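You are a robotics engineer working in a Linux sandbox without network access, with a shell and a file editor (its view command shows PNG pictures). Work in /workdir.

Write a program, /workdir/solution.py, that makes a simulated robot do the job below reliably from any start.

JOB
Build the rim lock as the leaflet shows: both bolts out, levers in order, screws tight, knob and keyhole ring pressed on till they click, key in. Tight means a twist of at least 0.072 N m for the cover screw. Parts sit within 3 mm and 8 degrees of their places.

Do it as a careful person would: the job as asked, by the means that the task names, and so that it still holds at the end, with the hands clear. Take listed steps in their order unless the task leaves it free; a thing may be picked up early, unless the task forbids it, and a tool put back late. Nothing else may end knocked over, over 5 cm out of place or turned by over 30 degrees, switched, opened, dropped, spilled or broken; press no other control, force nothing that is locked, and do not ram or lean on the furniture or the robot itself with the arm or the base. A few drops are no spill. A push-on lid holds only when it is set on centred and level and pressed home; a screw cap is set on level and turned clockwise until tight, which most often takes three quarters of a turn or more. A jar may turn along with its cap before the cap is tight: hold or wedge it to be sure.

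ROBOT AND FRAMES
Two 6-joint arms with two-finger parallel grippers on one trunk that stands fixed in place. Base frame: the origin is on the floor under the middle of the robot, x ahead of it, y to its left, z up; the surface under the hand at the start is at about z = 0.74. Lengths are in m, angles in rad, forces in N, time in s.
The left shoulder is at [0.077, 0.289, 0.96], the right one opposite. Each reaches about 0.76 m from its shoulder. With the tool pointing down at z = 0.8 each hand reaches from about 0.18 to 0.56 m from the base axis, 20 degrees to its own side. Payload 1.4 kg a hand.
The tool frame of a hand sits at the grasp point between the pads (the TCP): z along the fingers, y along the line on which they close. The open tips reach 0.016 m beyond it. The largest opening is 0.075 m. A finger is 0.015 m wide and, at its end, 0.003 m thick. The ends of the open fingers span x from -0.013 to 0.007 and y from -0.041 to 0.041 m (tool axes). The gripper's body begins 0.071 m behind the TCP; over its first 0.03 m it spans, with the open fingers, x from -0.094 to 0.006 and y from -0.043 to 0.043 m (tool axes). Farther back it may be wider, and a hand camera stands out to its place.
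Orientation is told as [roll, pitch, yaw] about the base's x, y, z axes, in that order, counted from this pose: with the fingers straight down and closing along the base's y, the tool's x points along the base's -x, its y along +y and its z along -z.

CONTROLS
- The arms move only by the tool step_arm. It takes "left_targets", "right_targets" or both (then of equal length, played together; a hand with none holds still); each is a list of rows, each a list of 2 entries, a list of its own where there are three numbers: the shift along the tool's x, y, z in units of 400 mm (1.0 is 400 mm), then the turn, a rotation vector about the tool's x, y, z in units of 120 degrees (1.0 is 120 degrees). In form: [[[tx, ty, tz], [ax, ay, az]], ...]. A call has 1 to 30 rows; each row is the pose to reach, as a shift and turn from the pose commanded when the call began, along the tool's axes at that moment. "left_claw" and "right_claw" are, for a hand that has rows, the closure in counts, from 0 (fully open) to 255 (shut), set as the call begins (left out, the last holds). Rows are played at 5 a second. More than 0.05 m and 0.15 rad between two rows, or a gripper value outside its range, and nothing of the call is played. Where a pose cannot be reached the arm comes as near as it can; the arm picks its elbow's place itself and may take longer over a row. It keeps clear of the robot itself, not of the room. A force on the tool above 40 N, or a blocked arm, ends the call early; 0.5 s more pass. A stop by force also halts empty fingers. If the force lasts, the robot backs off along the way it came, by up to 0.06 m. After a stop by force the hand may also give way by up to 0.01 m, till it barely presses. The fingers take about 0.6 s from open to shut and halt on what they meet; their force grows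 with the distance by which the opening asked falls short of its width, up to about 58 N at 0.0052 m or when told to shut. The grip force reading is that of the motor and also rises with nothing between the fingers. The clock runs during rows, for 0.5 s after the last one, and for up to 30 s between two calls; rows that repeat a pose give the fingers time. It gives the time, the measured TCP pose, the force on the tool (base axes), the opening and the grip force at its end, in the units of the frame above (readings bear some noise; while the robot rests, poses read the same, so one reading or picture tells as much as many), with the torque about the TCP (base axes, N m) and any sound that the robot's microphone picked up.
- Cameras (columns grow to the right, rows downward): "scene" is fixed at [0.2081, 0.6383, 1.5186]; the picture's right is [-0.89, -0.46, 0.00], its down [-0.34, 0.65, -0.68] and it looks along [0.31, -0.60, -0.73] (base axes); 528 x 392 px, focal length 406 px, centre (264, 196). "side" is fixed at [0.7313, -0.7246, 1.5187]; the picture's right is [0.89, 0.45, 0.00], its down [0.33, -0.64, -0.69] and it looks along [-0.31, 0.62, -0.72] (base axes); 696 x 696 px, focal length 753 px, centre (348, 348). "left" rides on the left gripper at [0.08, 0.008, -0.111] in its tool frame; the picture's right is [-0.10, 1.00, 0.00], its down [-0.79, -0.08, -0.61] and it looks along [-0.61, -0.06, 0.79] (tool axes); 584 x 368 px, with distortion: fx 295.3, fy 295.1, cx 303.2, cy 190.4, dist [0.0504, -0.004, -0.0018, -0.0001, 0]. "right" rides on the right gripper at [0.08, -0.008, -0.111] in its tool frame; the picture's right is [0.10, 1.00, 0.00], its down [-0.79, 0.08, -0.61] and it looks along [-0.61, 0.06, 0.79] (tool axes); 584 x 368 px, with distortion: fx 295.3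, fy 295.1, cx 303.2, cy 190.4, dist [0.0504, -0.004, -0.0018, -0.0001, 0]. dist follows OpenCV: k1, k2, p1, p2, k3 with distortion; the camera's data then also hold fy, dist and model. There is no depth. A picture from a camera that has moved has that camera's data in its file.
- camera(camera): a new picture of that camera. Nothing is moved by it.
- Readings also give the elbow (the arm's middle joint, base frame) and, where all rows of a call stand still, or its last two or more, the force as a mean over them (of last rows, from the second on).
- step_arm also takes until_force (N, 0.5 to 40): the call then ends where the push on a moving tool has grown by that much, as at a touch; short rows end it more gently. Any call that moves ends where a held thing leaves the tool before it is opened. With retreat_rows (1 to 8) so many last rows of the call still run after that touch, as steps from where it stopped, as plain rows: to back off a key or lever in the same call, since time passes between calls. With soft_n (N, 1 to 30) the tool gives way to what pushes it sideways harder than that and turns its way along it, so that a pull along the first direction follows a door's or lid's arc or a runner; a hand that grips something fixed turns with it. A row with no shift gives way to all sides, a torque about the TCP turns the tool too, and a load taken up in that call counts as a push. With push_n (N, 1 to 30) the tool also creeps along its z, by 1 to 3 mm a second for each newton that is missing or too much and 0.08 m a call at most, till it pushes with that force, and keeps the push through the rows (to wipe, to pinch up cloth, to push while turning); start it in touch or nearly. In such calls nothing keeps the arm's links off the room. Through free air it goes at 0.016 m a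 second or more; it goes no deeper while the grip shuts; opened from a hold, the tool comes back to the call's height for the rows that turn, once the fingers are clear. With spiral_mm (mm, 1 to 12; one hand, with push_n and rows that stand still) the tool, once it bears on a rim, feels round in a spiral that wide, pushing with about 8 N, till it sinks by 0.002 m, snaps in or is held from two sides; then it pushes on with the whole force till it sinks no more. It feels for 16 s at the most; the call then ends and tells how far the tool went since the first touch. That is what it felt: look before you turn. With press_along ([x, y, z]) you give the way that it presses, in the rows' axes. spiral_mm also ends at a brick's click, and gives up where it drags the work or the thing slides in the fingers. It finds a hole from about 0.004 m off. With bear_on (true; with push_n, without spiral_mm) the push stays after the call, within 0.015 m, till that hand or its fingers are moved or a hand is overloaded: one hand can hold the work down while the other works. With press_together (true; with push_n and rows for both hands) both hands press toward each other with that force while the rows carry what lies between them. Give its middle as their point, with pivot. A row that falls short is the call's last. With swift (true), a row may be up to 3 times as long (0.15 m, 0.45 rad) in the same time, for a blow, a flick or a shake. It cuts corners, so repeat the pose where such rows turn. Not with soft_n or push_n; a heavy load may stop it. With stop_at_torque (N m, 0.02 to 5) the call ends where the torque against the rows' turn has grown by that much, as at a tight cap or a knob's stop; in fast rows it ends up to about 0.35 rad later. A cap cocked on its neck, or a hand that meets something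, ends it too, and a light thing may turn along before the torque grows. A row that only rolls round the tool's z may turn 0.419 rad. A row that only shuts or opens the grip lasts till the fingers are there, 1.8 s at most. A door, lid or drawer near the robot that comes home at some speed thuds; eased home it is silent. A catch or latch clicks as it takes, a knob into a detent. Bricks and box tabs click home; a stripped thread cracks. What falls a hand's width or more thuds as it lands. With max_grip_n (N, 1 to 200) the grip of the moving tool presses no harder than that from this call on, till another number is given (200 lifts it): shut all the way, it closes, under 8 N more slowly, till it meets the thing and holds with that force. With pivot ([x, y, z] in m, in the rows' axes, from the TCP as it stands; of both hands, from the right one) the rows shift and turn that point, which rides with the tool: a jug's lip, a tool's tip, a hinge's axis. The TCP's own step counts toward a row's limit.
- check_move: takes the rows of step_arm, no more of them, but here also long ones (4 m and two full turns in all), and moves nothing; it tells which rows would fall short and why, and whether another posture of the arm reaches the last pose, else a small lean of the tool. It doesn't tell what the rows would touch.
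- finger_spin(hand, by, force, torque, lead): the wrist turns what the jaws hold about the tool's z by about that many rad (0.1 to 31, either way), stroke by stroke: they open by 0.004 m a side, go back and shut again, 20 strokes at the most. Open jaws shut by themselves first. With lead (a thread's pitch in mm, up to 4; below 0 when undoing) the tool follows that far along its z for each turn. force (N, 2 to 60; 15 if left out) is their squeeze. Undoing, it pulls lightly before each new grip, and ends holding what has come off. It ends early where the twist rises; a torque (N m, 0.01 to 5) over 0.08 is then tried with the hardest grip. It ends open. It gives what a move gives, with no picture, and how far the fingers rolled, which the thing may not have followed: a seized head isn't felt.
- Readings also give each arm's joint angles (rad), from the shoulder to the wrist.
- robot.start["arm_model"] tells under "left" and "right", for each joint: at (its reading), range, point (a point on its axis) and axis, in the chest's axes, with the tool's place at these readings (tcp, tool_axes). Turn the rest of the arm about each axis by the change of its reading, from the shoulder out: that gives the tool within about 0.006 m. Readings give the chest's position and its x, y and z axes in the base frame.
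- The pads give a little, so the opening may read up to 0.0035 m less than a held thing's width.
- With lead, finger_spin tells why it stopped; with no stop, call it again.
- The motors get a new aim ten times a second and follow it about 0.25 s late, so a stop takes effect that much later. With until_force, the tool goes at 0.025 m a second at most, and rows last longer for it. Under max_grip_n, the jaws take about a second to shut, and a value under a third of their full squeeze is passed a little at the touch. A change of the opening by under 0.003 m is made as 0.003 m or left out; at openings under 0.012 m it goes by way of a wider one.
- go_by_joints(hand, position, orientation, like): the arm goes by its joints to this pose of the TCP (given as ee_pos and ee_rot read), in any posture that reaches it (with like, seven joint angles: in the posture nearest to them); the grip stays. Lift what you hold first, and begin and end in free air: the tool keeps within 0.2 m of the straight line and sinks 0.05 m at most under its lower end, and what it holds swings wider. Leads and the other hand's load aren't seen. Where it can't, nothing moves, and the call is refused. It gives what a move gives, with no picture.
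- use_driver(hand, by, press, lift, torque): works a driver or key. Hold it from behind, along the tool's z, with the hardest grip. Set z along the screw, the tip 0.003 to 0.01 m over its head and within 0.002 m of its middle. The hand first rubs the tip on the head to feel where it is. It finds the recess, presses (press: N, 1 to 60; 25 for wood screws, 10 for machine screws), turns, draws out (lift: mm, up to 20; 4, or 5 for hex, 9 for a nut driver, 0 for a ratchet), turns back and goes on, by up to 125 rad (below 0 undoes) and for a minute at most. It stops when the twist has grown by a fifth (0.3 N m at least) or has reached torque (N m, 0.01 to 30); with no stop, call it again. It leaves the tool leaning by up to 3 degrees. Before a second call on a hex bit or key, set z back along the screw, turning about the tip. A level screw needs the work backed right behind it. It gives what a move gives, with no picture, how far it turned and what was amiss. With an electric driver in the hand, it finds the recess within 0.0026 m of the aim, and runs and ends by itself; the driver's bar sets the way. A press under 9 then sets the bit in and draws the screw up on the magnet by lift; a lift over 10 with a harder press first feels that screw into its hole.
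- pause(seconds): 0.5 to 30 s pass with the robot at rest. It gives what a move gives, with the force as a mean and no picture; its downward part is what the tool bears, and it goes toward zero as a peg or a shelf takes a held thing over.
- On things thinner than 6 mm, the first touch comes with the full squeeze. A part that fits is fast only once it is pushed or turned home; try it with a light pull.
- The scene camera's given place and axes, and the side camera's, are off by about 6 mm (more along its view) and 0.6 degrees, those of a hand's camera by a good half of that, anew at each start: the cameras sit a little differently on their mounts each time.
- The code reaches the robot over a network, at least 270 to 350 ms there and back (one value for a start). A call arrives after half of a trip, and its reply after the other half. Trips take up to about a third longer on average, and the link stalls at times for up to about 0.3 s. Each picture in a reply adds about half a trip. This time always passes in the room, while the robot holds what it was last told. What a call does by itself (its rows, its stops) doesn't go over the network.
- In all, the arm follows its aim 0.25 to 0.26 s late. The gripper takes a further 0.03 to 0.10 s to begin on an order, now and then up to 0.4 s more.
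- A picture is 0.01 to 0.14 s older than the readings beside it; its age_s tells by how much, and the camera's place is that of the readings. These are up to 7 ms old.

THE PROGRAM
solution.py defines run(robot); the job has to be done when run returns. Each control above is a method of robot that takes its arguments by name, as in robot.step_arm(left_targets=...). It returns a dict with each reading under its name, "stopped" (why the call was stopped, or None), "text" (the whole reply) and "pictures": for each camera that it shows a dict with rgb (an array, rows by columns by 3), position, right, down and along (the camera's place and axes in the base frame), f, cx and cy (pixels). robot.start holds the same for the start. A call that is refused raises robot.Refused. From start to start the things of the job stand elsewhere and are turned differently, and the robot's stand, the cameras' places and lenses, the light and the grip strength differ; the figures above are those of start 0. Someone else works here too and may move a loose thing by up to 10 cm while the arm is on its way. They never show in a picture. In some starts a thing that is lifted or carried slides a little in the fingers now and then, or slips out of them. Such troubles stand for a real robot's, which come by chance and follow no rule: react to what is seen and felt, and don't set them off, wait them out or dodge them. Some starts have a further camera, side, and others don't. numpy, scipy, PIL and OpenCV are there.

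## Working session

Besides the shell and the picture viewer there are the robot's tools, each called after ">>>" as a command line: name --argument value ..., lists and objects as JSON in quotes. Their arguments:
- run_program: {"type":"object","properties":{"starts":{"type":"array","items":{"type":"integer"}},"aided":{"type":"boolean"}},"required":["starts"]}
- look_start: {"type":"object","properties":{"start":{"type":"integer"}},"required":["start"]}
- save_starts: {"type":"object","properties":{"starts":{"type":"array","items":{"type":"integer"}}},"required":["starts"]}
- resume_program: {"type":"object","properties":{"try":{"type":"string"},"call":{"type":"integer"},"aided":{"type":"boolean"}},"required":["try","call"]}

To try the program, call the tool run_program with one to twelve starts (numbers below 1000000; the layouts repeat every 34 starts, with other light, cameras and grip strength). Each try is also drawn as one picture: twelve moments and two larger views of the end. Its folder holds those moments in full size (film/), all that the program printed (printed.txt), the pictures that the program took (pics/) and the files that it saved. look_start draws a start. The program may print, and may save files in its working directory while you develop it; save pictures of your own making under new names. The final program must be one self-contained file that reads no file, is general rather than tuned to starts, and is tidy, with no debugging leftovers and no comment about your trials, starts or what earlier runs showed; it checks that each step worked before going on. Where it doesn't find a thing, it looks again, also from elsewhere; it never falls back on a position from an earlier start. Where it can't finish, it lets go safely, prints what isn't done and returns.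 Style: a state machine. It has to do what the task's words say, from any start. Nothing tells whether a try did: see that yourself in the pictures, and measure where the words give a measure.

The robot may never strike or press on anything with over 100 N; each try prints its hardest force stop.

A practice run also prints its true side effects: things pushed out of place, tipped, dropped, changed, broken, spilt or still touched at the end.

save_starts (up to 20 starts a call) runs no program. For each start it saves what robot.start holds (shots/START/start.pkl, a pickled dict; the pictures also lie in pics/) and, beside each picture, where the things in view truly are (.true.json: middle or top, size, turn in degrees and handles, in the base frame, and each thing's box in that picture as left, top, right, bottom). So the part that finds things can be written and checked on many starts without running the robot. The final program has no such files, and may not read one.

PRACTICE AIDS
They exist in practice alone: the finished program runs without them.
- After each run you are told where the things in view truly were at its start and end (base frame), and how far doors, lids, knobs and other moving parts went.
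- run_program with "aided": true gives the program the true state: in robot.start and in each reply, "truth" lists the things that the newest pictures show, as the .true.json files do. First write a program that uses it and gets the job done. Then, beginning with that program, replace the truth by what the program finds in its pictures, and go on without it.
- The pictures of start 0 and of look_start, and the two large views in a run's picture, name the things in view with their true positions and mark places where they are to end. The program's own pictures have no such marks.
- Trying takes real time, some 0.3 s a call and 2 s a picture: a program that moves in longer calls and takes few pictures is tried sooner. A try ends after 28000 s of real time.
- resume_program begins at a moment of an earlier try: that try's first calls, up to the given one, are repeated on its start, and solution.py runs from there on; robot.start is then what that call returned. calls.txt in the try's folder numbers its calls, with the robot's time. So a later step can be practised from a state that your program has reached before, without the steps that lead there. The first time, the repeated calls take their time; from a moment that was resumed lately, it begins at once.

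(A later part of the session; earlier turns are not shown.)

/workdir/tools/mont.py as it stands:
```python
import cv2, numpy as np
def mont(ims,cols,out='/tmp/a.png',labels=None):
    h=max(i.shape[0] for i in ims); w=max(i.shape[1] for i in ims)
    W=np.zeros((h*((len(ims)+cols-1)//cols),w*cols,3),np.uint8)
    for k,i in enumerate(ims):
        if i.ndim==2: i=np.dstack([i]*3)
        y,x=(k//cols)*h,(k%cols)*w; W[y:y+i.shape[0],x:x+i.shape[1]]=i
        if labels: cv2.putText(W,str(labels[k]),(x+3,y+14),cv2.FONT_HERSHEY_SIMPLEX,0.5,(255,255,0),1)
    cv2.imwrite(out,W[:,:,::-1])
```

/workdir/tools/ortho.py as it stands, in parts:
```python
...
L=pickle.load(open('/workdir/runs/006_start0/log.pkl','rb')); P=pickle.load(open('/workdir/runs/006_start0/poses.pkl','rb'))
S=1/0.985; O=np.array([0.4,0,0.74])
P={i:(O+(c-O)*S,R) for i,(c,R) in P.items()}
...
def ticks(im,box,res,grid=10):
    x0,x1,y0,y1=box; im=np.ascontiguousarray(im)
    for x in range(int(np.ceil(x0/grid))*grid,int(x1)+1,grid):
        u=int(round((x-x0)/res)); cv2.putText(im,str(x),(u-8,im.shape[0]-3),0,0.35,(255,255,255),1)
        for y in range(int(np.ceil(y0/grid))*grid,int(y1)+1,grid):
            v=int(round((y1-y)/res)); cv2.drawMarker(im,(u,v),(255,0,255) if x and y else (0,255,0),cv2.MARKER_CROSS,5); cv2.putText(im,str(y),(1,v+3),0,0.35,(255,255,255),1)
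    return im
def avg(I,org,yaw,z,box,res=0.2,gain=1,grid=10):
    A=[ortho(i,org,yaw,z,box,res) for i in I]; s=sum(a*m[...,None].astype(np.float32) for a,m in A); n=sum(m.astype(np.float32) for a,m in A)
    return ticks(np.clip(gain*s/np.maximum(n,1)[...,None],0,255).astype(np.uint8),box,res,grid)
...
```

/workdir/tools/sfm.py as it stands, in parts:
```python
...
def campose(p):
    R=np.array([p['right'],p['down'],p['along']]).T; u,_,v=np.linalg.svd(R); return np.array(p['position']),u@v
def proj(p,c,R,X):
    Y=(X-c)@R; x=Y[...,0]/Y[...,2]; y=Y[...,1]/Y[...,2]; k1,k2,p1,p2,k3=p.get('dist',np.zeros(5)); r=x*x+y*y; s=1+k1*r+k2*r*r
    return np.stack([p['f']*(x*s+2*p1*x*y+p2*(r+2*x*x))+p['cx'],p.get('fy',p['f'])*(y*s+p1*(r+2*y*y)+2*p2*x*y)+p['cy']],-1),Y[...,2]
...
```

View /tmp/a.png

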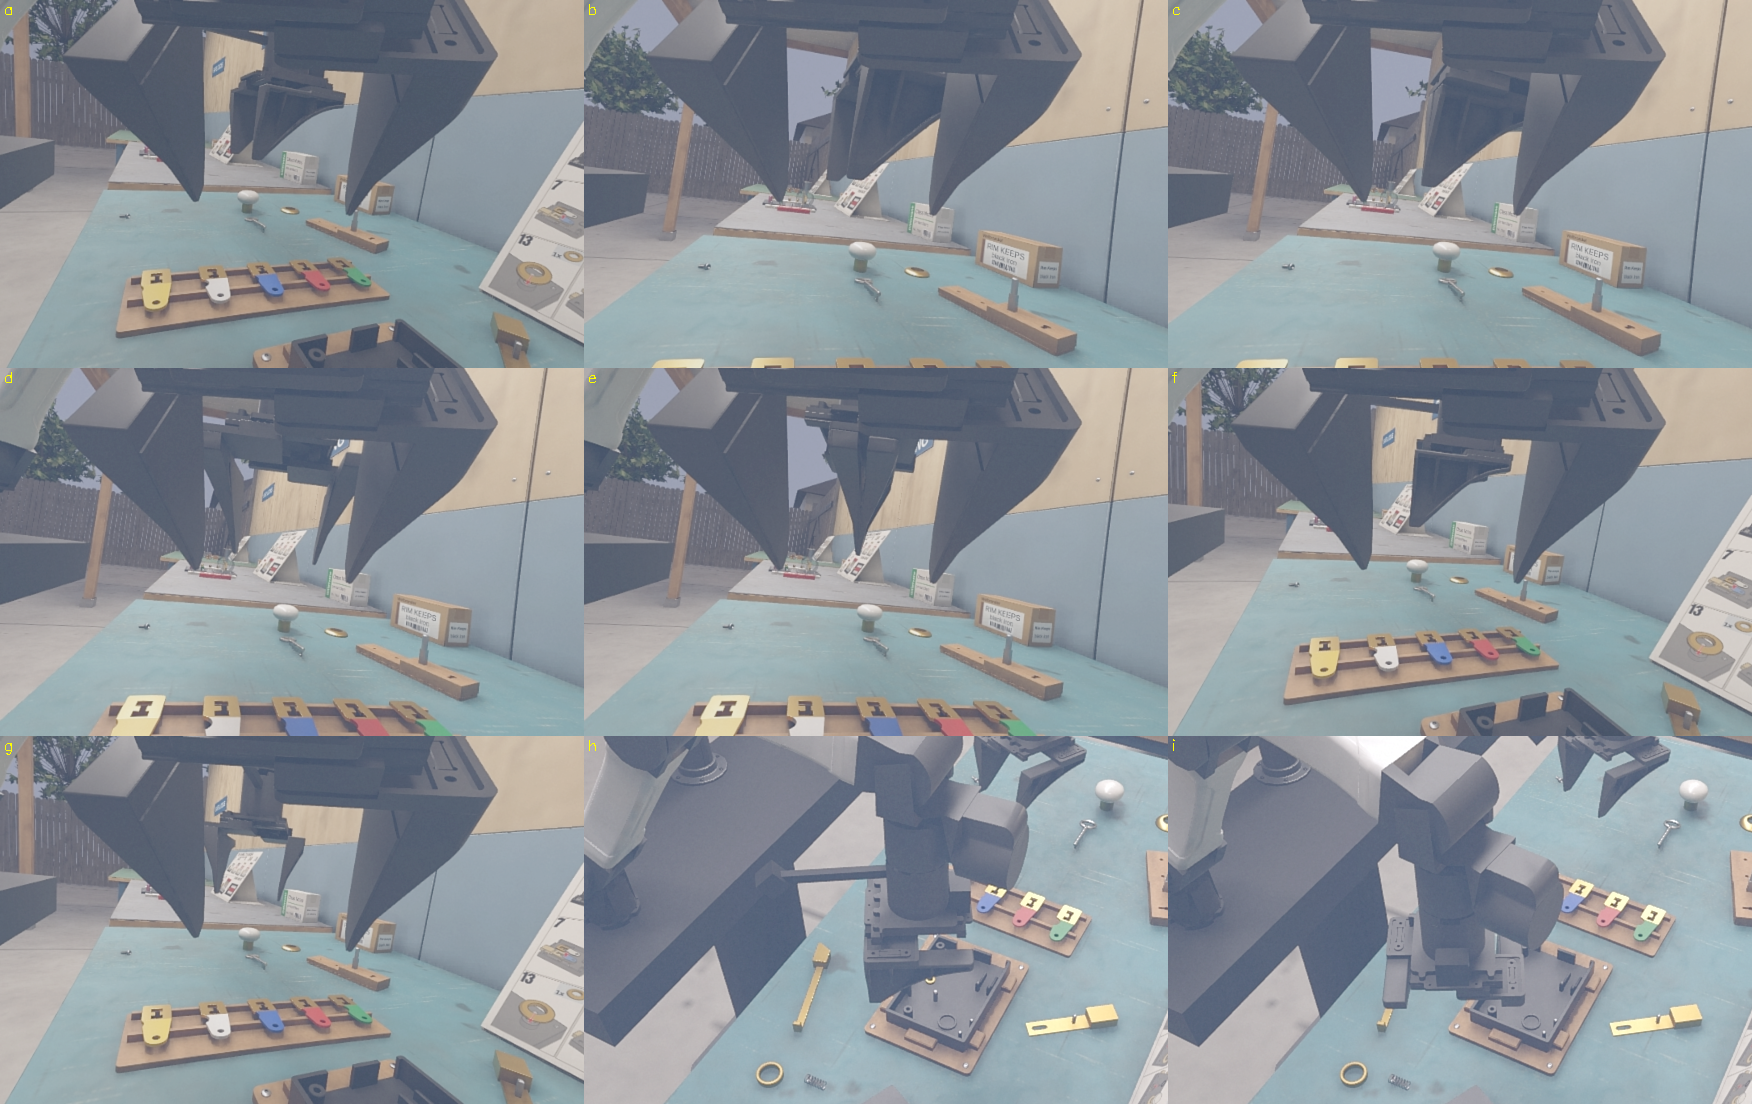

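```bash
cd /workdir/tools; python3 -c "
from ortho import *
G=pickle.load(open('/workdir/runs/009_start0/log.pkl','rb'))
def plane(p,tp,tR,A,B,O,box,res):
    x0,x1,y0,y1=box; X,Y=np.meshgrid(np.arange(x0,x1,res),np.arange(y1,y0,-res))
    W=tp+((X[...,None]*np.array(A)+Y[...,None]*np.array(B)+O)/1e3)@tR.T
    uv,d=proj(p,*campose(p),W); uv=uv.astype(np.float32)
    im=cv2.remap(p['rgb'],uv[...,0],uv[...,1],cv2.INTER_CUBIC); return ticks((255*np.clip(im/150.,0,1)**0.8).astype(np.uint8),box,res)
ims=[]
g=G[2]; ims.append(plane(g['pic'],g['lp'],g['lR'],[1,0,0],[0,0,-1],[0,-3,0],(-100,40,-30,110),0.25))
g=G[4]; ims.append(plane(g['pic'],g['lp'],g['lR'],[0,1,0],[0,0,-1],[0,0,0],(-70,70,-30,110),0.25))
g=G[3]; ims.append(plane(g['pic'],g['lp'],g['lR'],[0,1,0],[0,0,-1],[0,0,0],(-70,70,-30,110),0.25))
g=G[7]; ims.append(plane(g['side'],g['p'],g['R'],[1,0,0],[0,0,-1],[0,0,0],(-150,130,-30,250),0.5))
g=G[6]; ims.append(plane(g['pic'],g['lp'],g['lR'],[0,1,0],[0,0,-1],[0,0,0],(-140,140,-30,250),0.5))
g=G[5]; ims.append(plane(g['pic'],g['lp'],g['lR'],[1,0,0],[0,0,-1],[0,-40,0],(-150,130,-30,250),0.5))
mont(ims,3)
"
```

```text
(no output)
```

View /tmp/a.png

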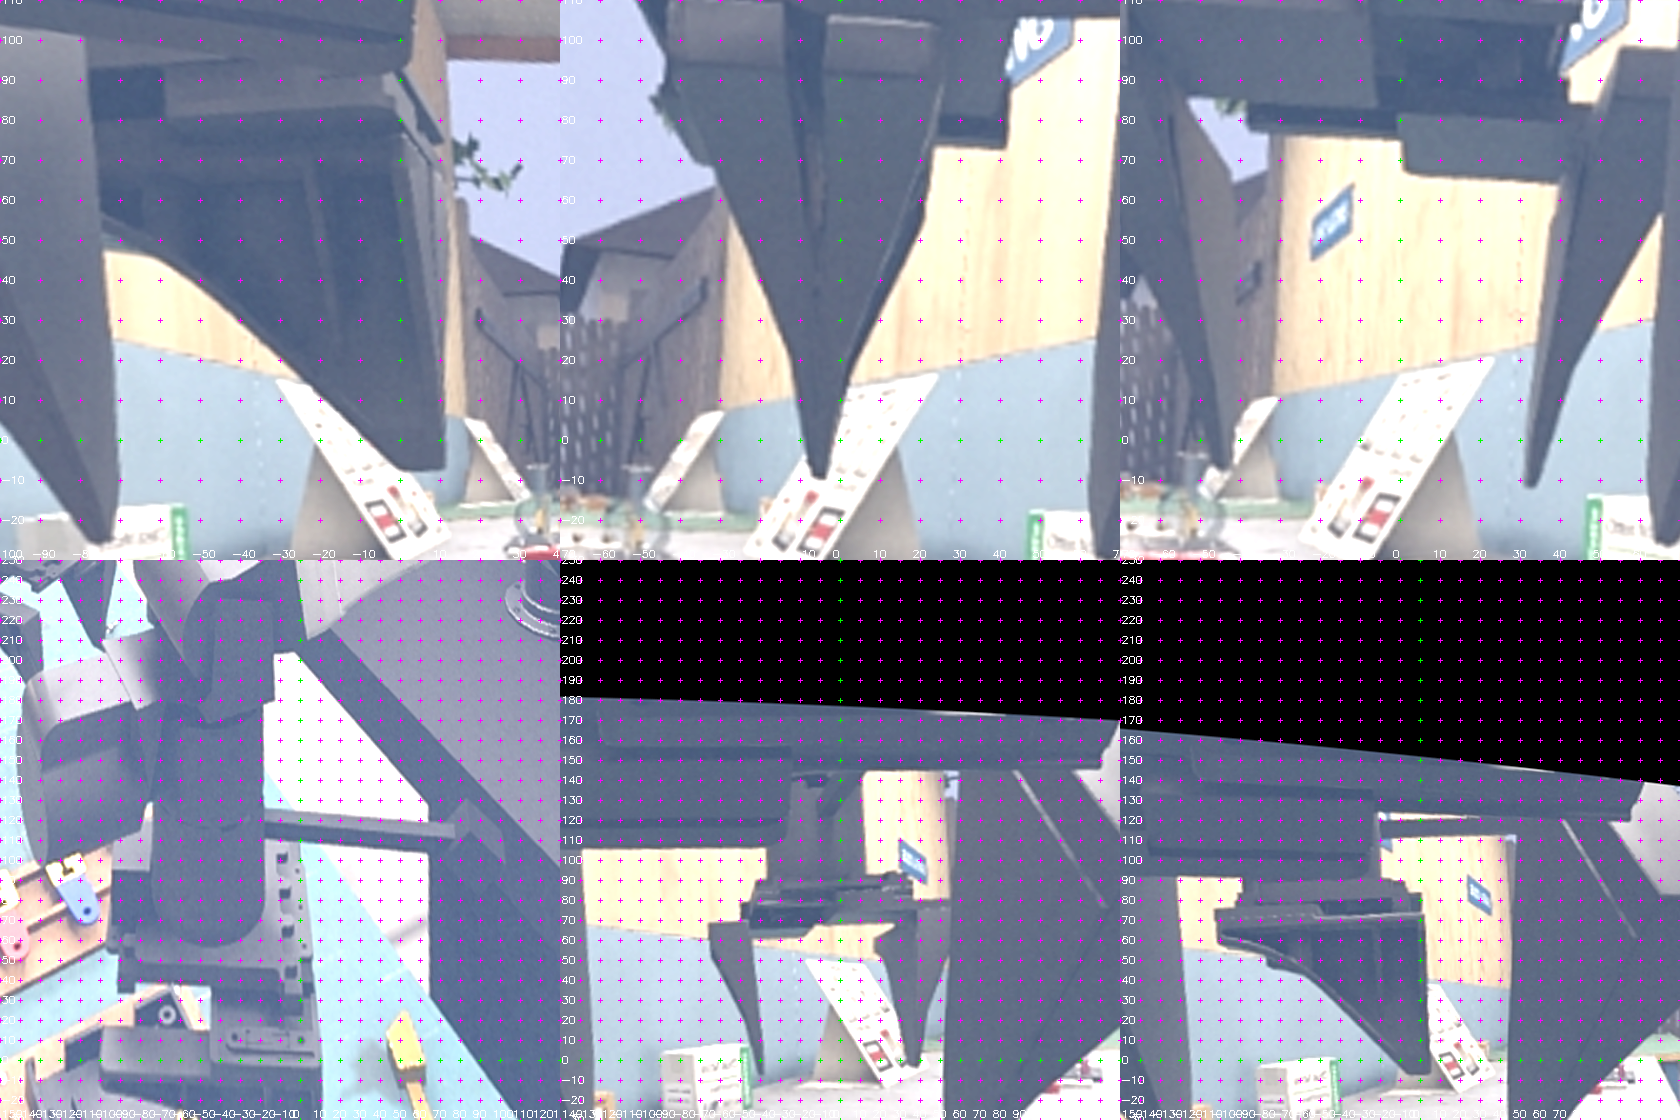

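```bash
cd /workdir/tools; sed -i 's|S=1/0.985|S=1.006|' ortho.py; python3 -c "
from ortho import *
ims=[]
box=(-45,45,-24,24)
for I,org in [([31],(0.3245,0.055)),([32],(0.3245,0.055)),([31,32,33],(0.382,0.053)),([31,32,33,34],(0.44,0.05)),([34],(0.497,0.048)),([34],(0.555,0.046))]:
    ims.append(avg(I,org,88,17,box,0.105,1.0,5))
mont(ims,2)
"
```

```text
(no output)
```

View /tmp/a.png

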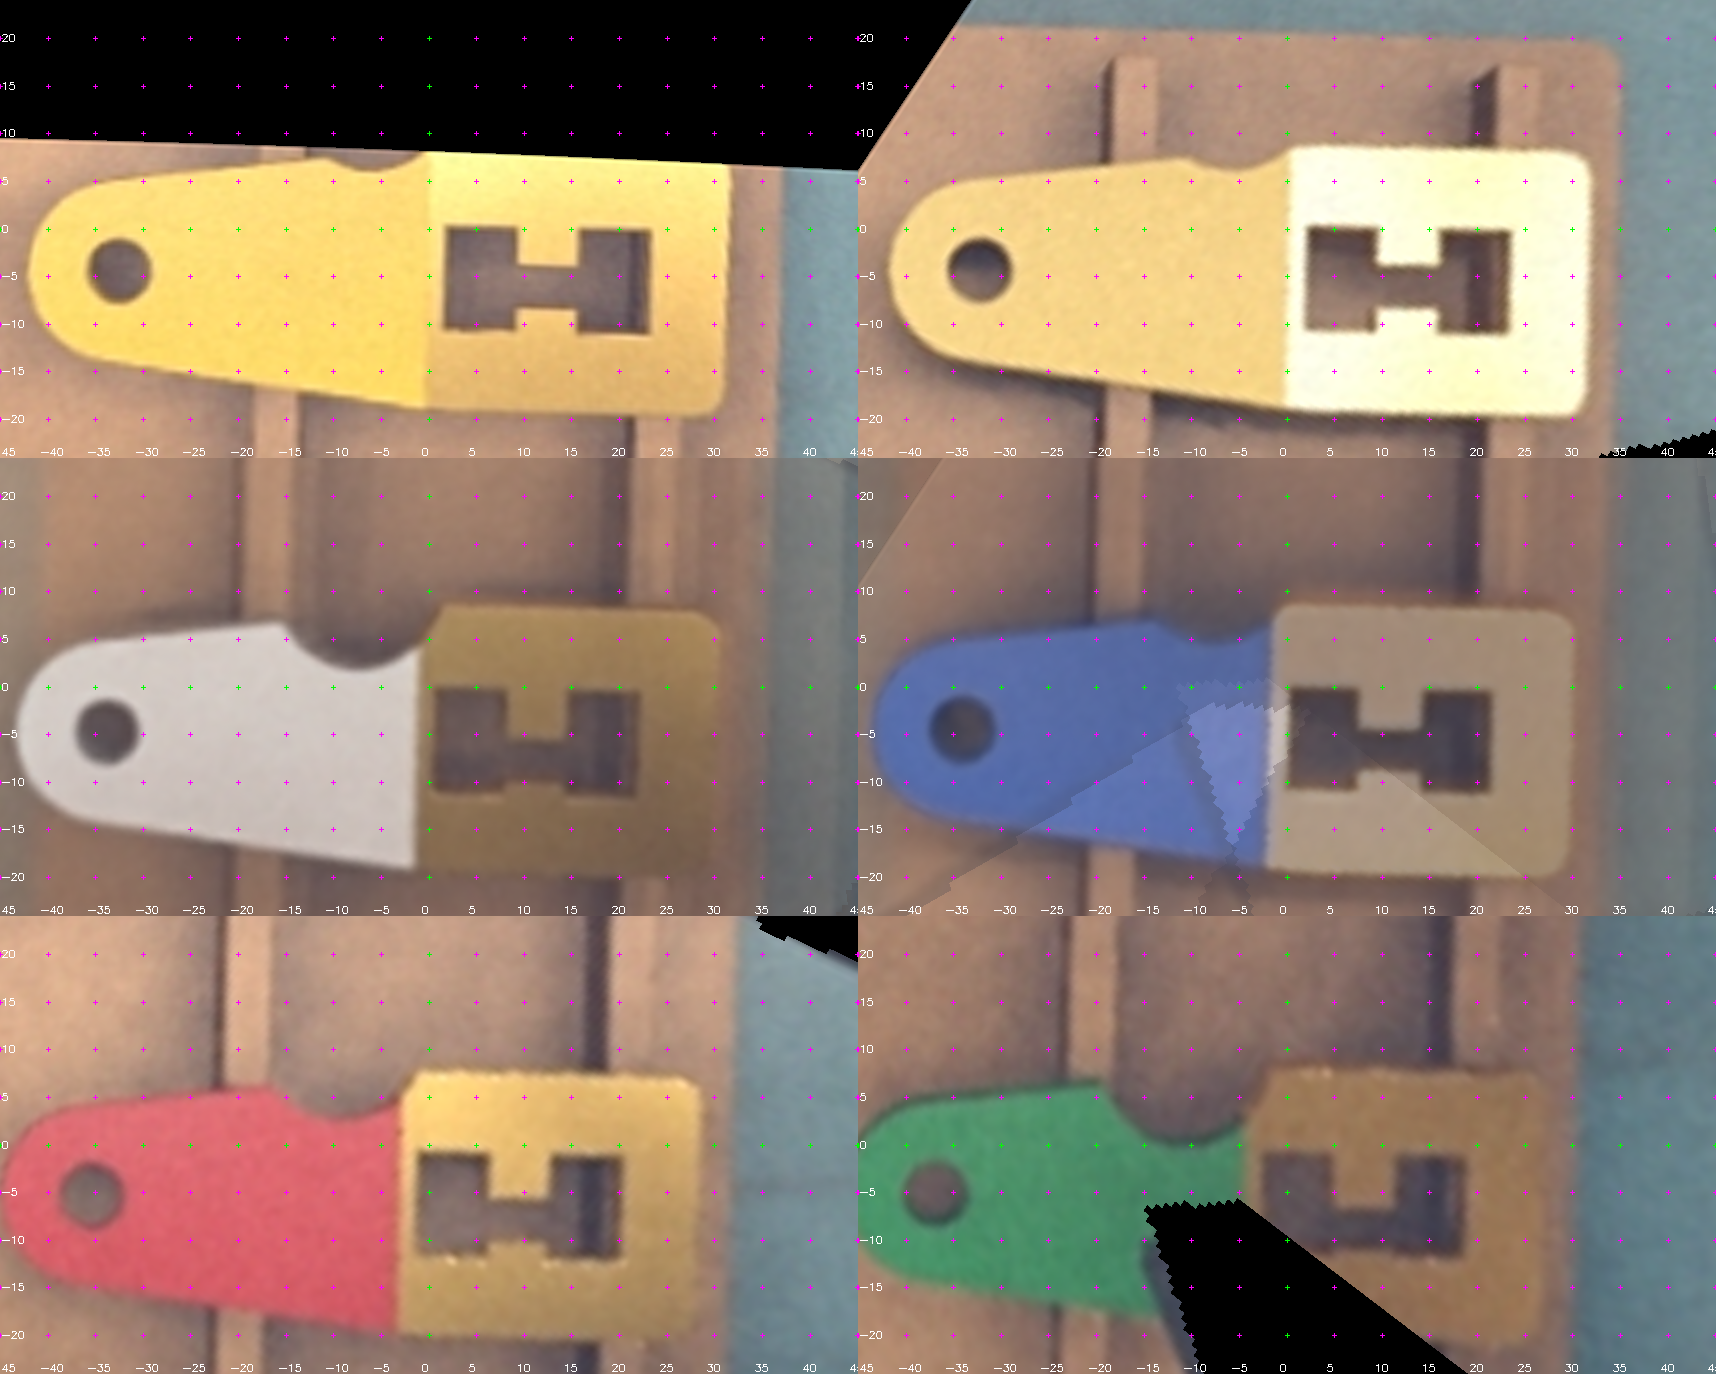

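```bash
cd /workdir/tools; python3 -c "
from ortho import *
ims=[]
box=(-80,80,-20,20)
for I,z in [([19,20,21],16),([19,20,21],8),([20],0),([19],0)]: ims.append(avg(I,(0.293,-0.212),108,z,box,0.18,1.3,5))
for I,z in [([3],3),([3],16),([6,7,0,1],3),([3,5,0,1],16)]: ims.append(avg(I,(0.624,-0.112),36,z,box,0.18,1.3,5))
for I,z in [([35],6),([36],6),([43],6),([37],6)]: ims.append(avg(I,(0.508,0.268),90,z,box,0.18,1.3,5))
mont(ims,2)
"
```

```text
(no output)
```

View /tmp/a.png

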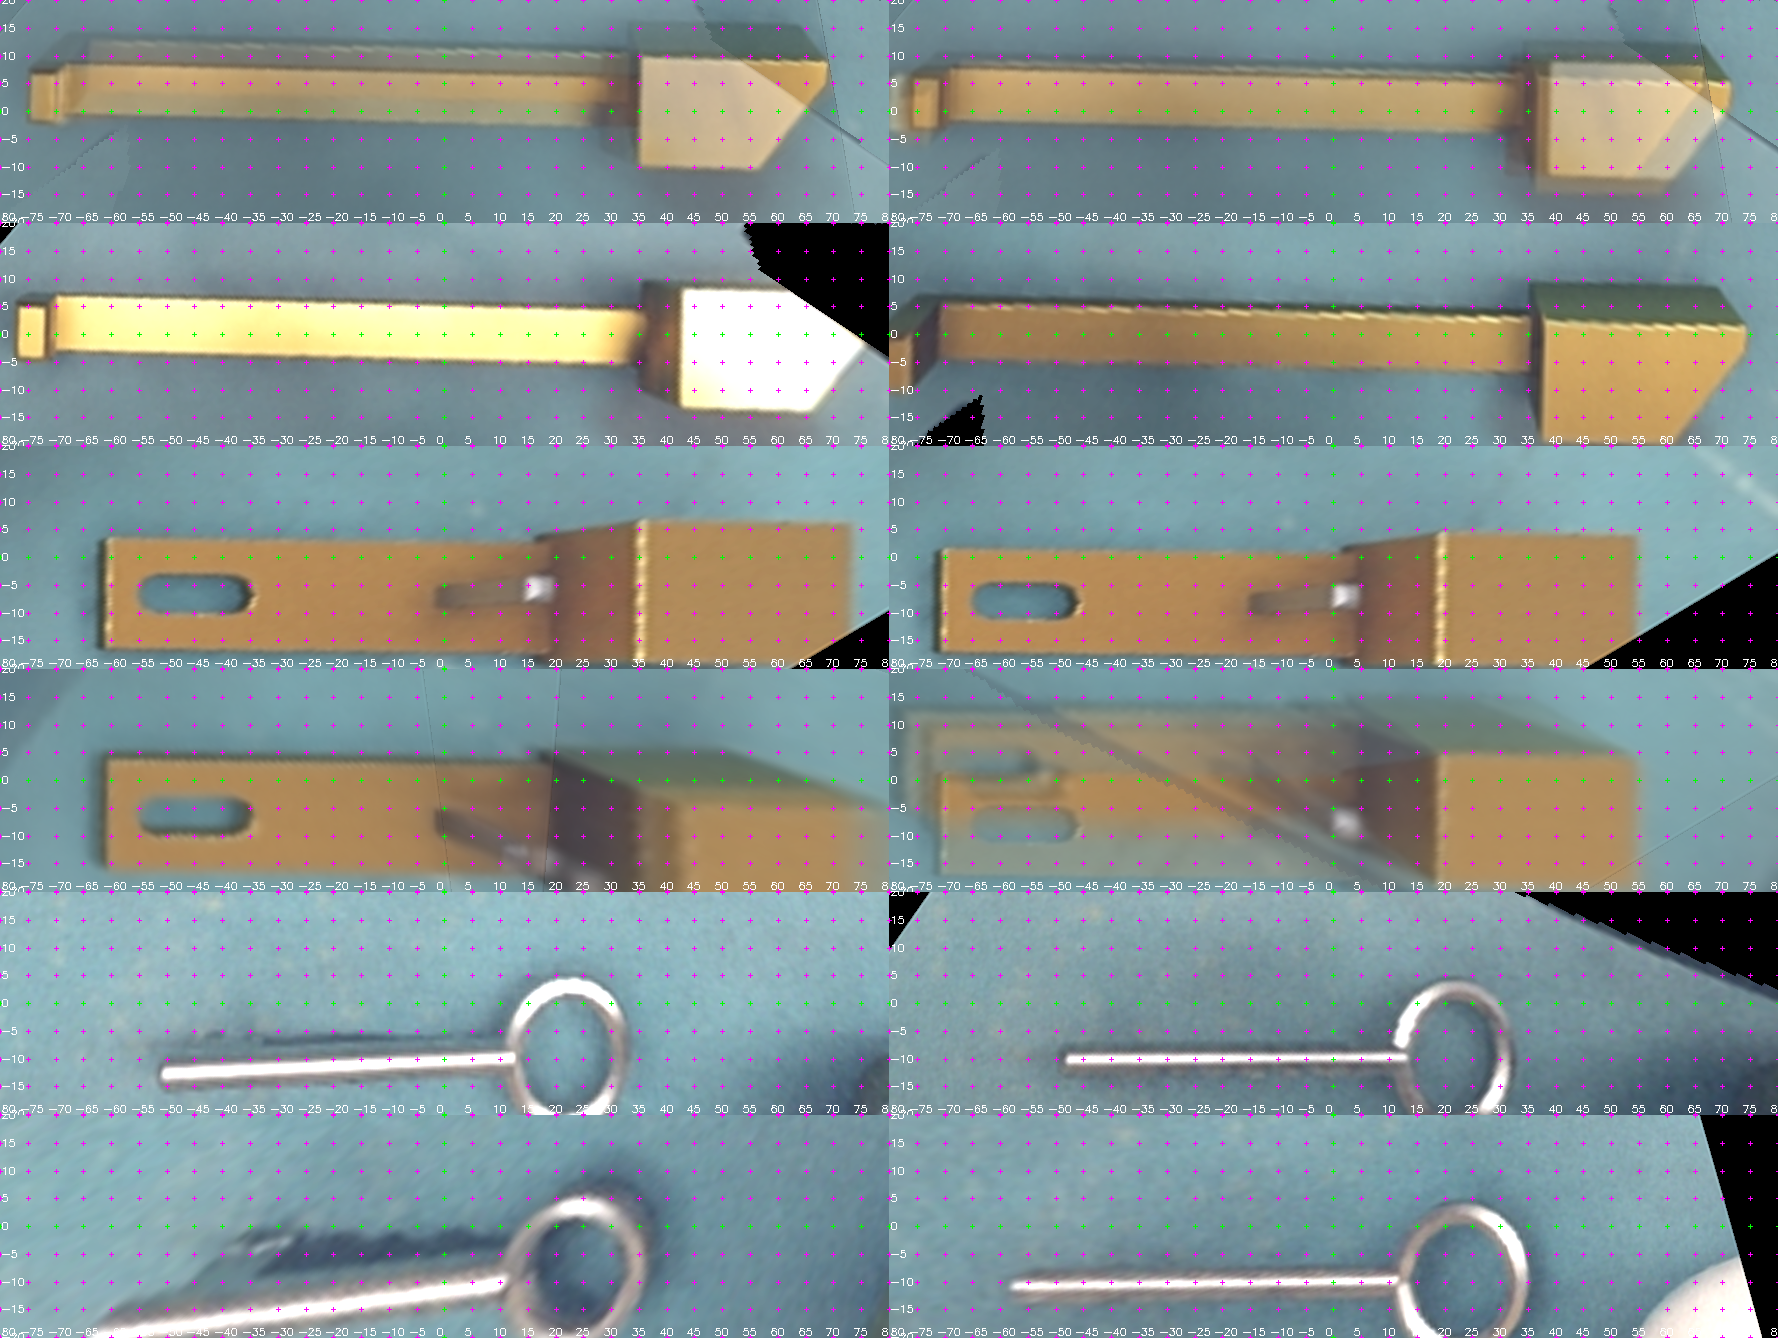

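```bash
cd /workdir/tools; python3 -c "
from ortho import *
ims=[]
box=(-27,27,-22,22); r=0.155
ims+=[avg([13,14,15],(0.33,-0.421),52,z,box,r,1.3,5) for z in (18,)]+[avg([13],(0.33,-0.421),52,z,box,r,1.3,5) for z in (0,)]
ims+=[avg([13,14,16,17,18],(0.323,-0.35),0,z,box,r,1.3,5) for z in (9,)]+[avg([16,17,18],(0.378,-0.336),1,6,box,r,1.3,5),avg([22,23,24,6,7],(0.345,-0.13),75,4,box,r,1.3,5)]
box=(-54,54,-44,44); r*=2
ims+=[avg([41,42,43],(0.519,0.36),0,36,box,r,1,10),avg([41,42,43],(0.629,0.362),0,8,box,r,1,10)]
G=pickle.load(open('/workdir/runs/009_start0/log.pkl','rb'))
z=lambda a,x,y,w,f: cv2.resize(a[y-int(w*.8):y+int(w*.8),x-w:x+w],(348,284),interpolation=cv2.INTER_CUBIC)
a=G[1]['pic']['rgb'][::-1,::-1]; g=lambda a:(255*(a/255.)**0.7).astype(np.uint8)
ims+=[z(g(a),300,262,45,1),z(g(a),425,305,55,1),z(g(L[46]['pic']['rgb'][::-1,::-1]),290,250,80,1),z(g(L[44]['pic']['rgb'][::-1,::-1]),348,240,45,1),z(g(L[43]['pic']['rgb'][::-1,::-1]),270,245,55,1),z(g(L[43]['pic']['rgb'][::-1,::-1]),380,245,55,1),z(g(L[39]['pic']['rgb'][::-1,::-1]),265,245,25,1),z(g(L[6]['pic']['rgb'][::-1,::-1]),445,335,25,1)]
ims+=[z(g(g(L[i]['pic']['rgb'])),x,y,w,1) for i,x,y,w in [(6,415,70,55),(1,380,190,45),(5,410,140,50),(3,235,70,50),(4,205,140,50)]]
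mont(ims,5)
"
```

```text
(no output)
```

View /tmp/a.png

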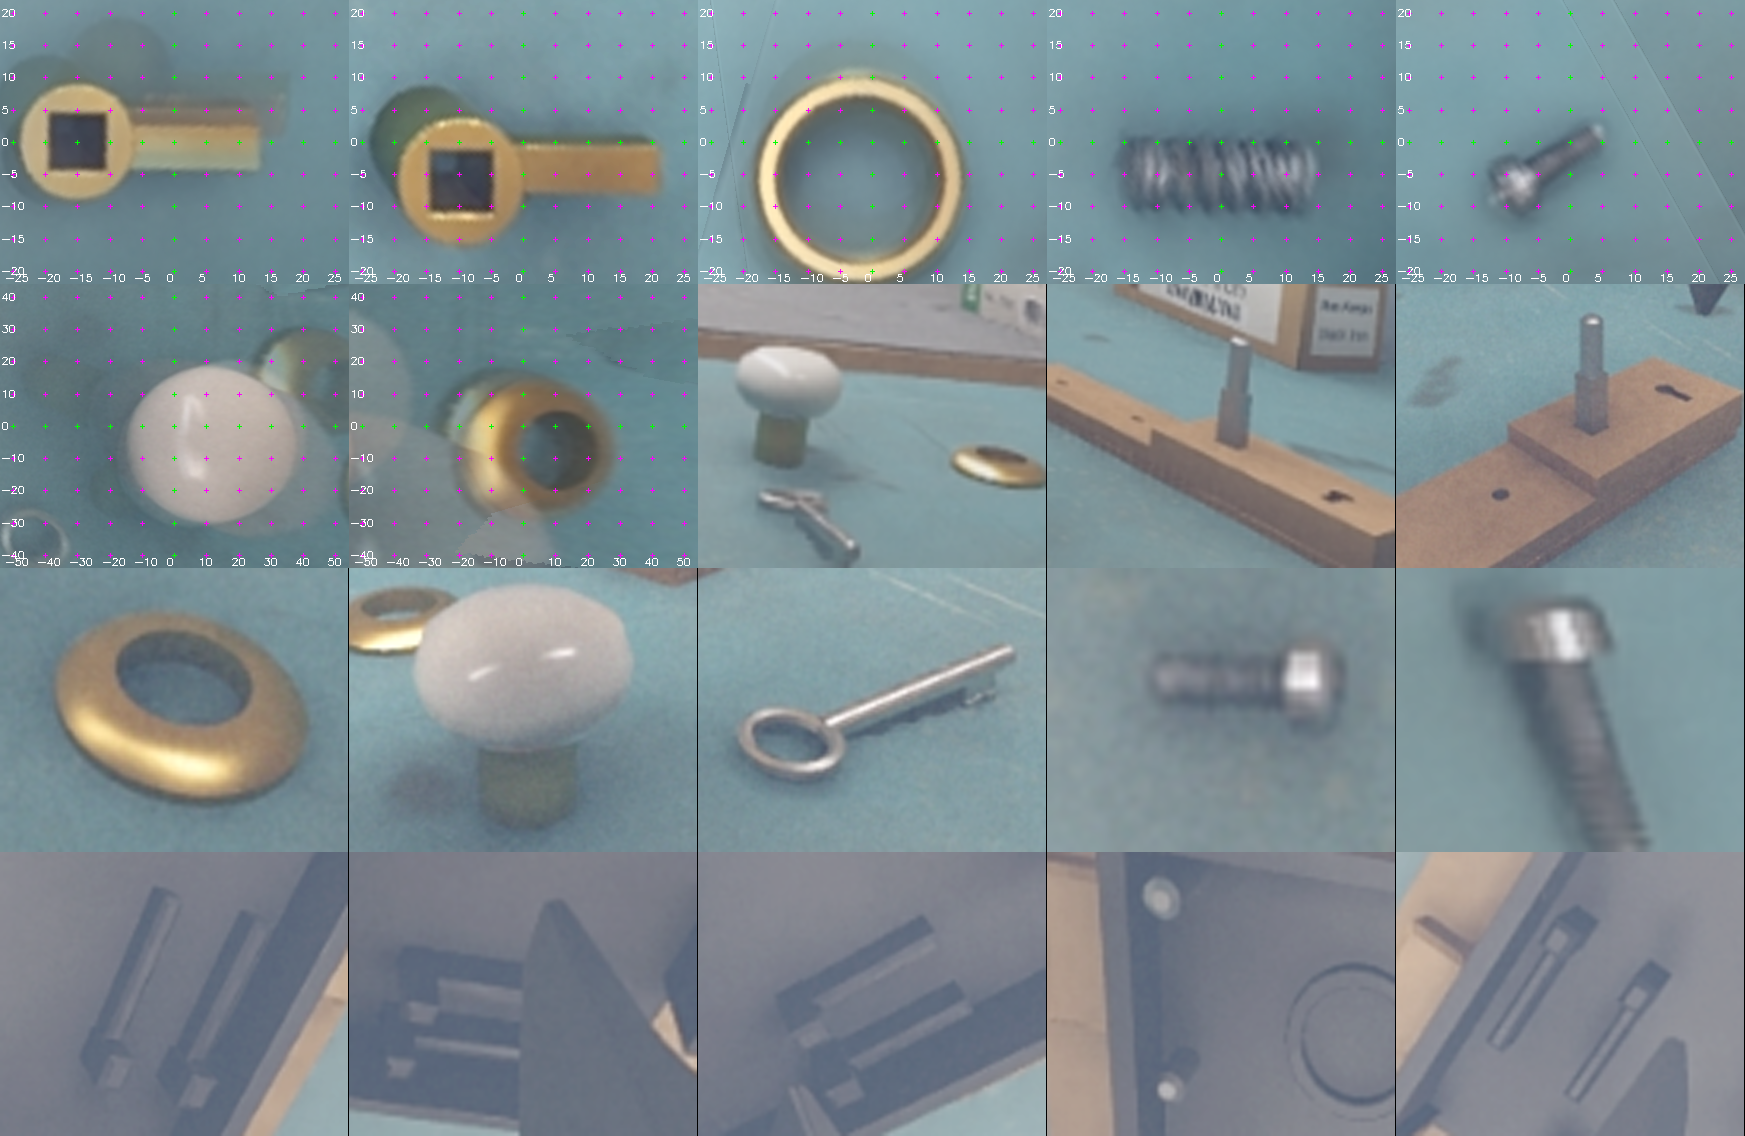

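```bash
cd /workdir/tools; python3 -c "
from ortho import *
print([(L[i]['op']) for i in list(range(25,31))+list(range(47,53))])
g=lambda a:(255*np.clip(a/140.,0,1)**0.8).astype(np.uint8)
ims=[]
for i in (25,30,47,50):
    im=cv2.resize(g(L[i]['pic']['rgb'][130:368,70:550]),None,fx=1.8,fy=1.8,interpolation=cv2.INTER_CUBIC)
    for u in range(100,550,50):
        for v in range(150,368,50): cv2.drawMarker(im,(int((u-70+.5)*1.8),int((v-130+.5)*1.8)),(255,0,255),0,5)
    ims.append(im)
box=(-85,85,-65,65)
ims+=[avg([8,9,10,0,16],(0.51,-0.385),-26+180,z,(-130,130,-65,65),0.3,2,10) for z in (18,28)]
mont(ims,2)
"
```

```text
[0.075, 0.057, 0.0401, 0.022, 0.0101, 0.0, 0.075, 0.057, 0.0401, 0.022, 0.0101, 0.0]
```

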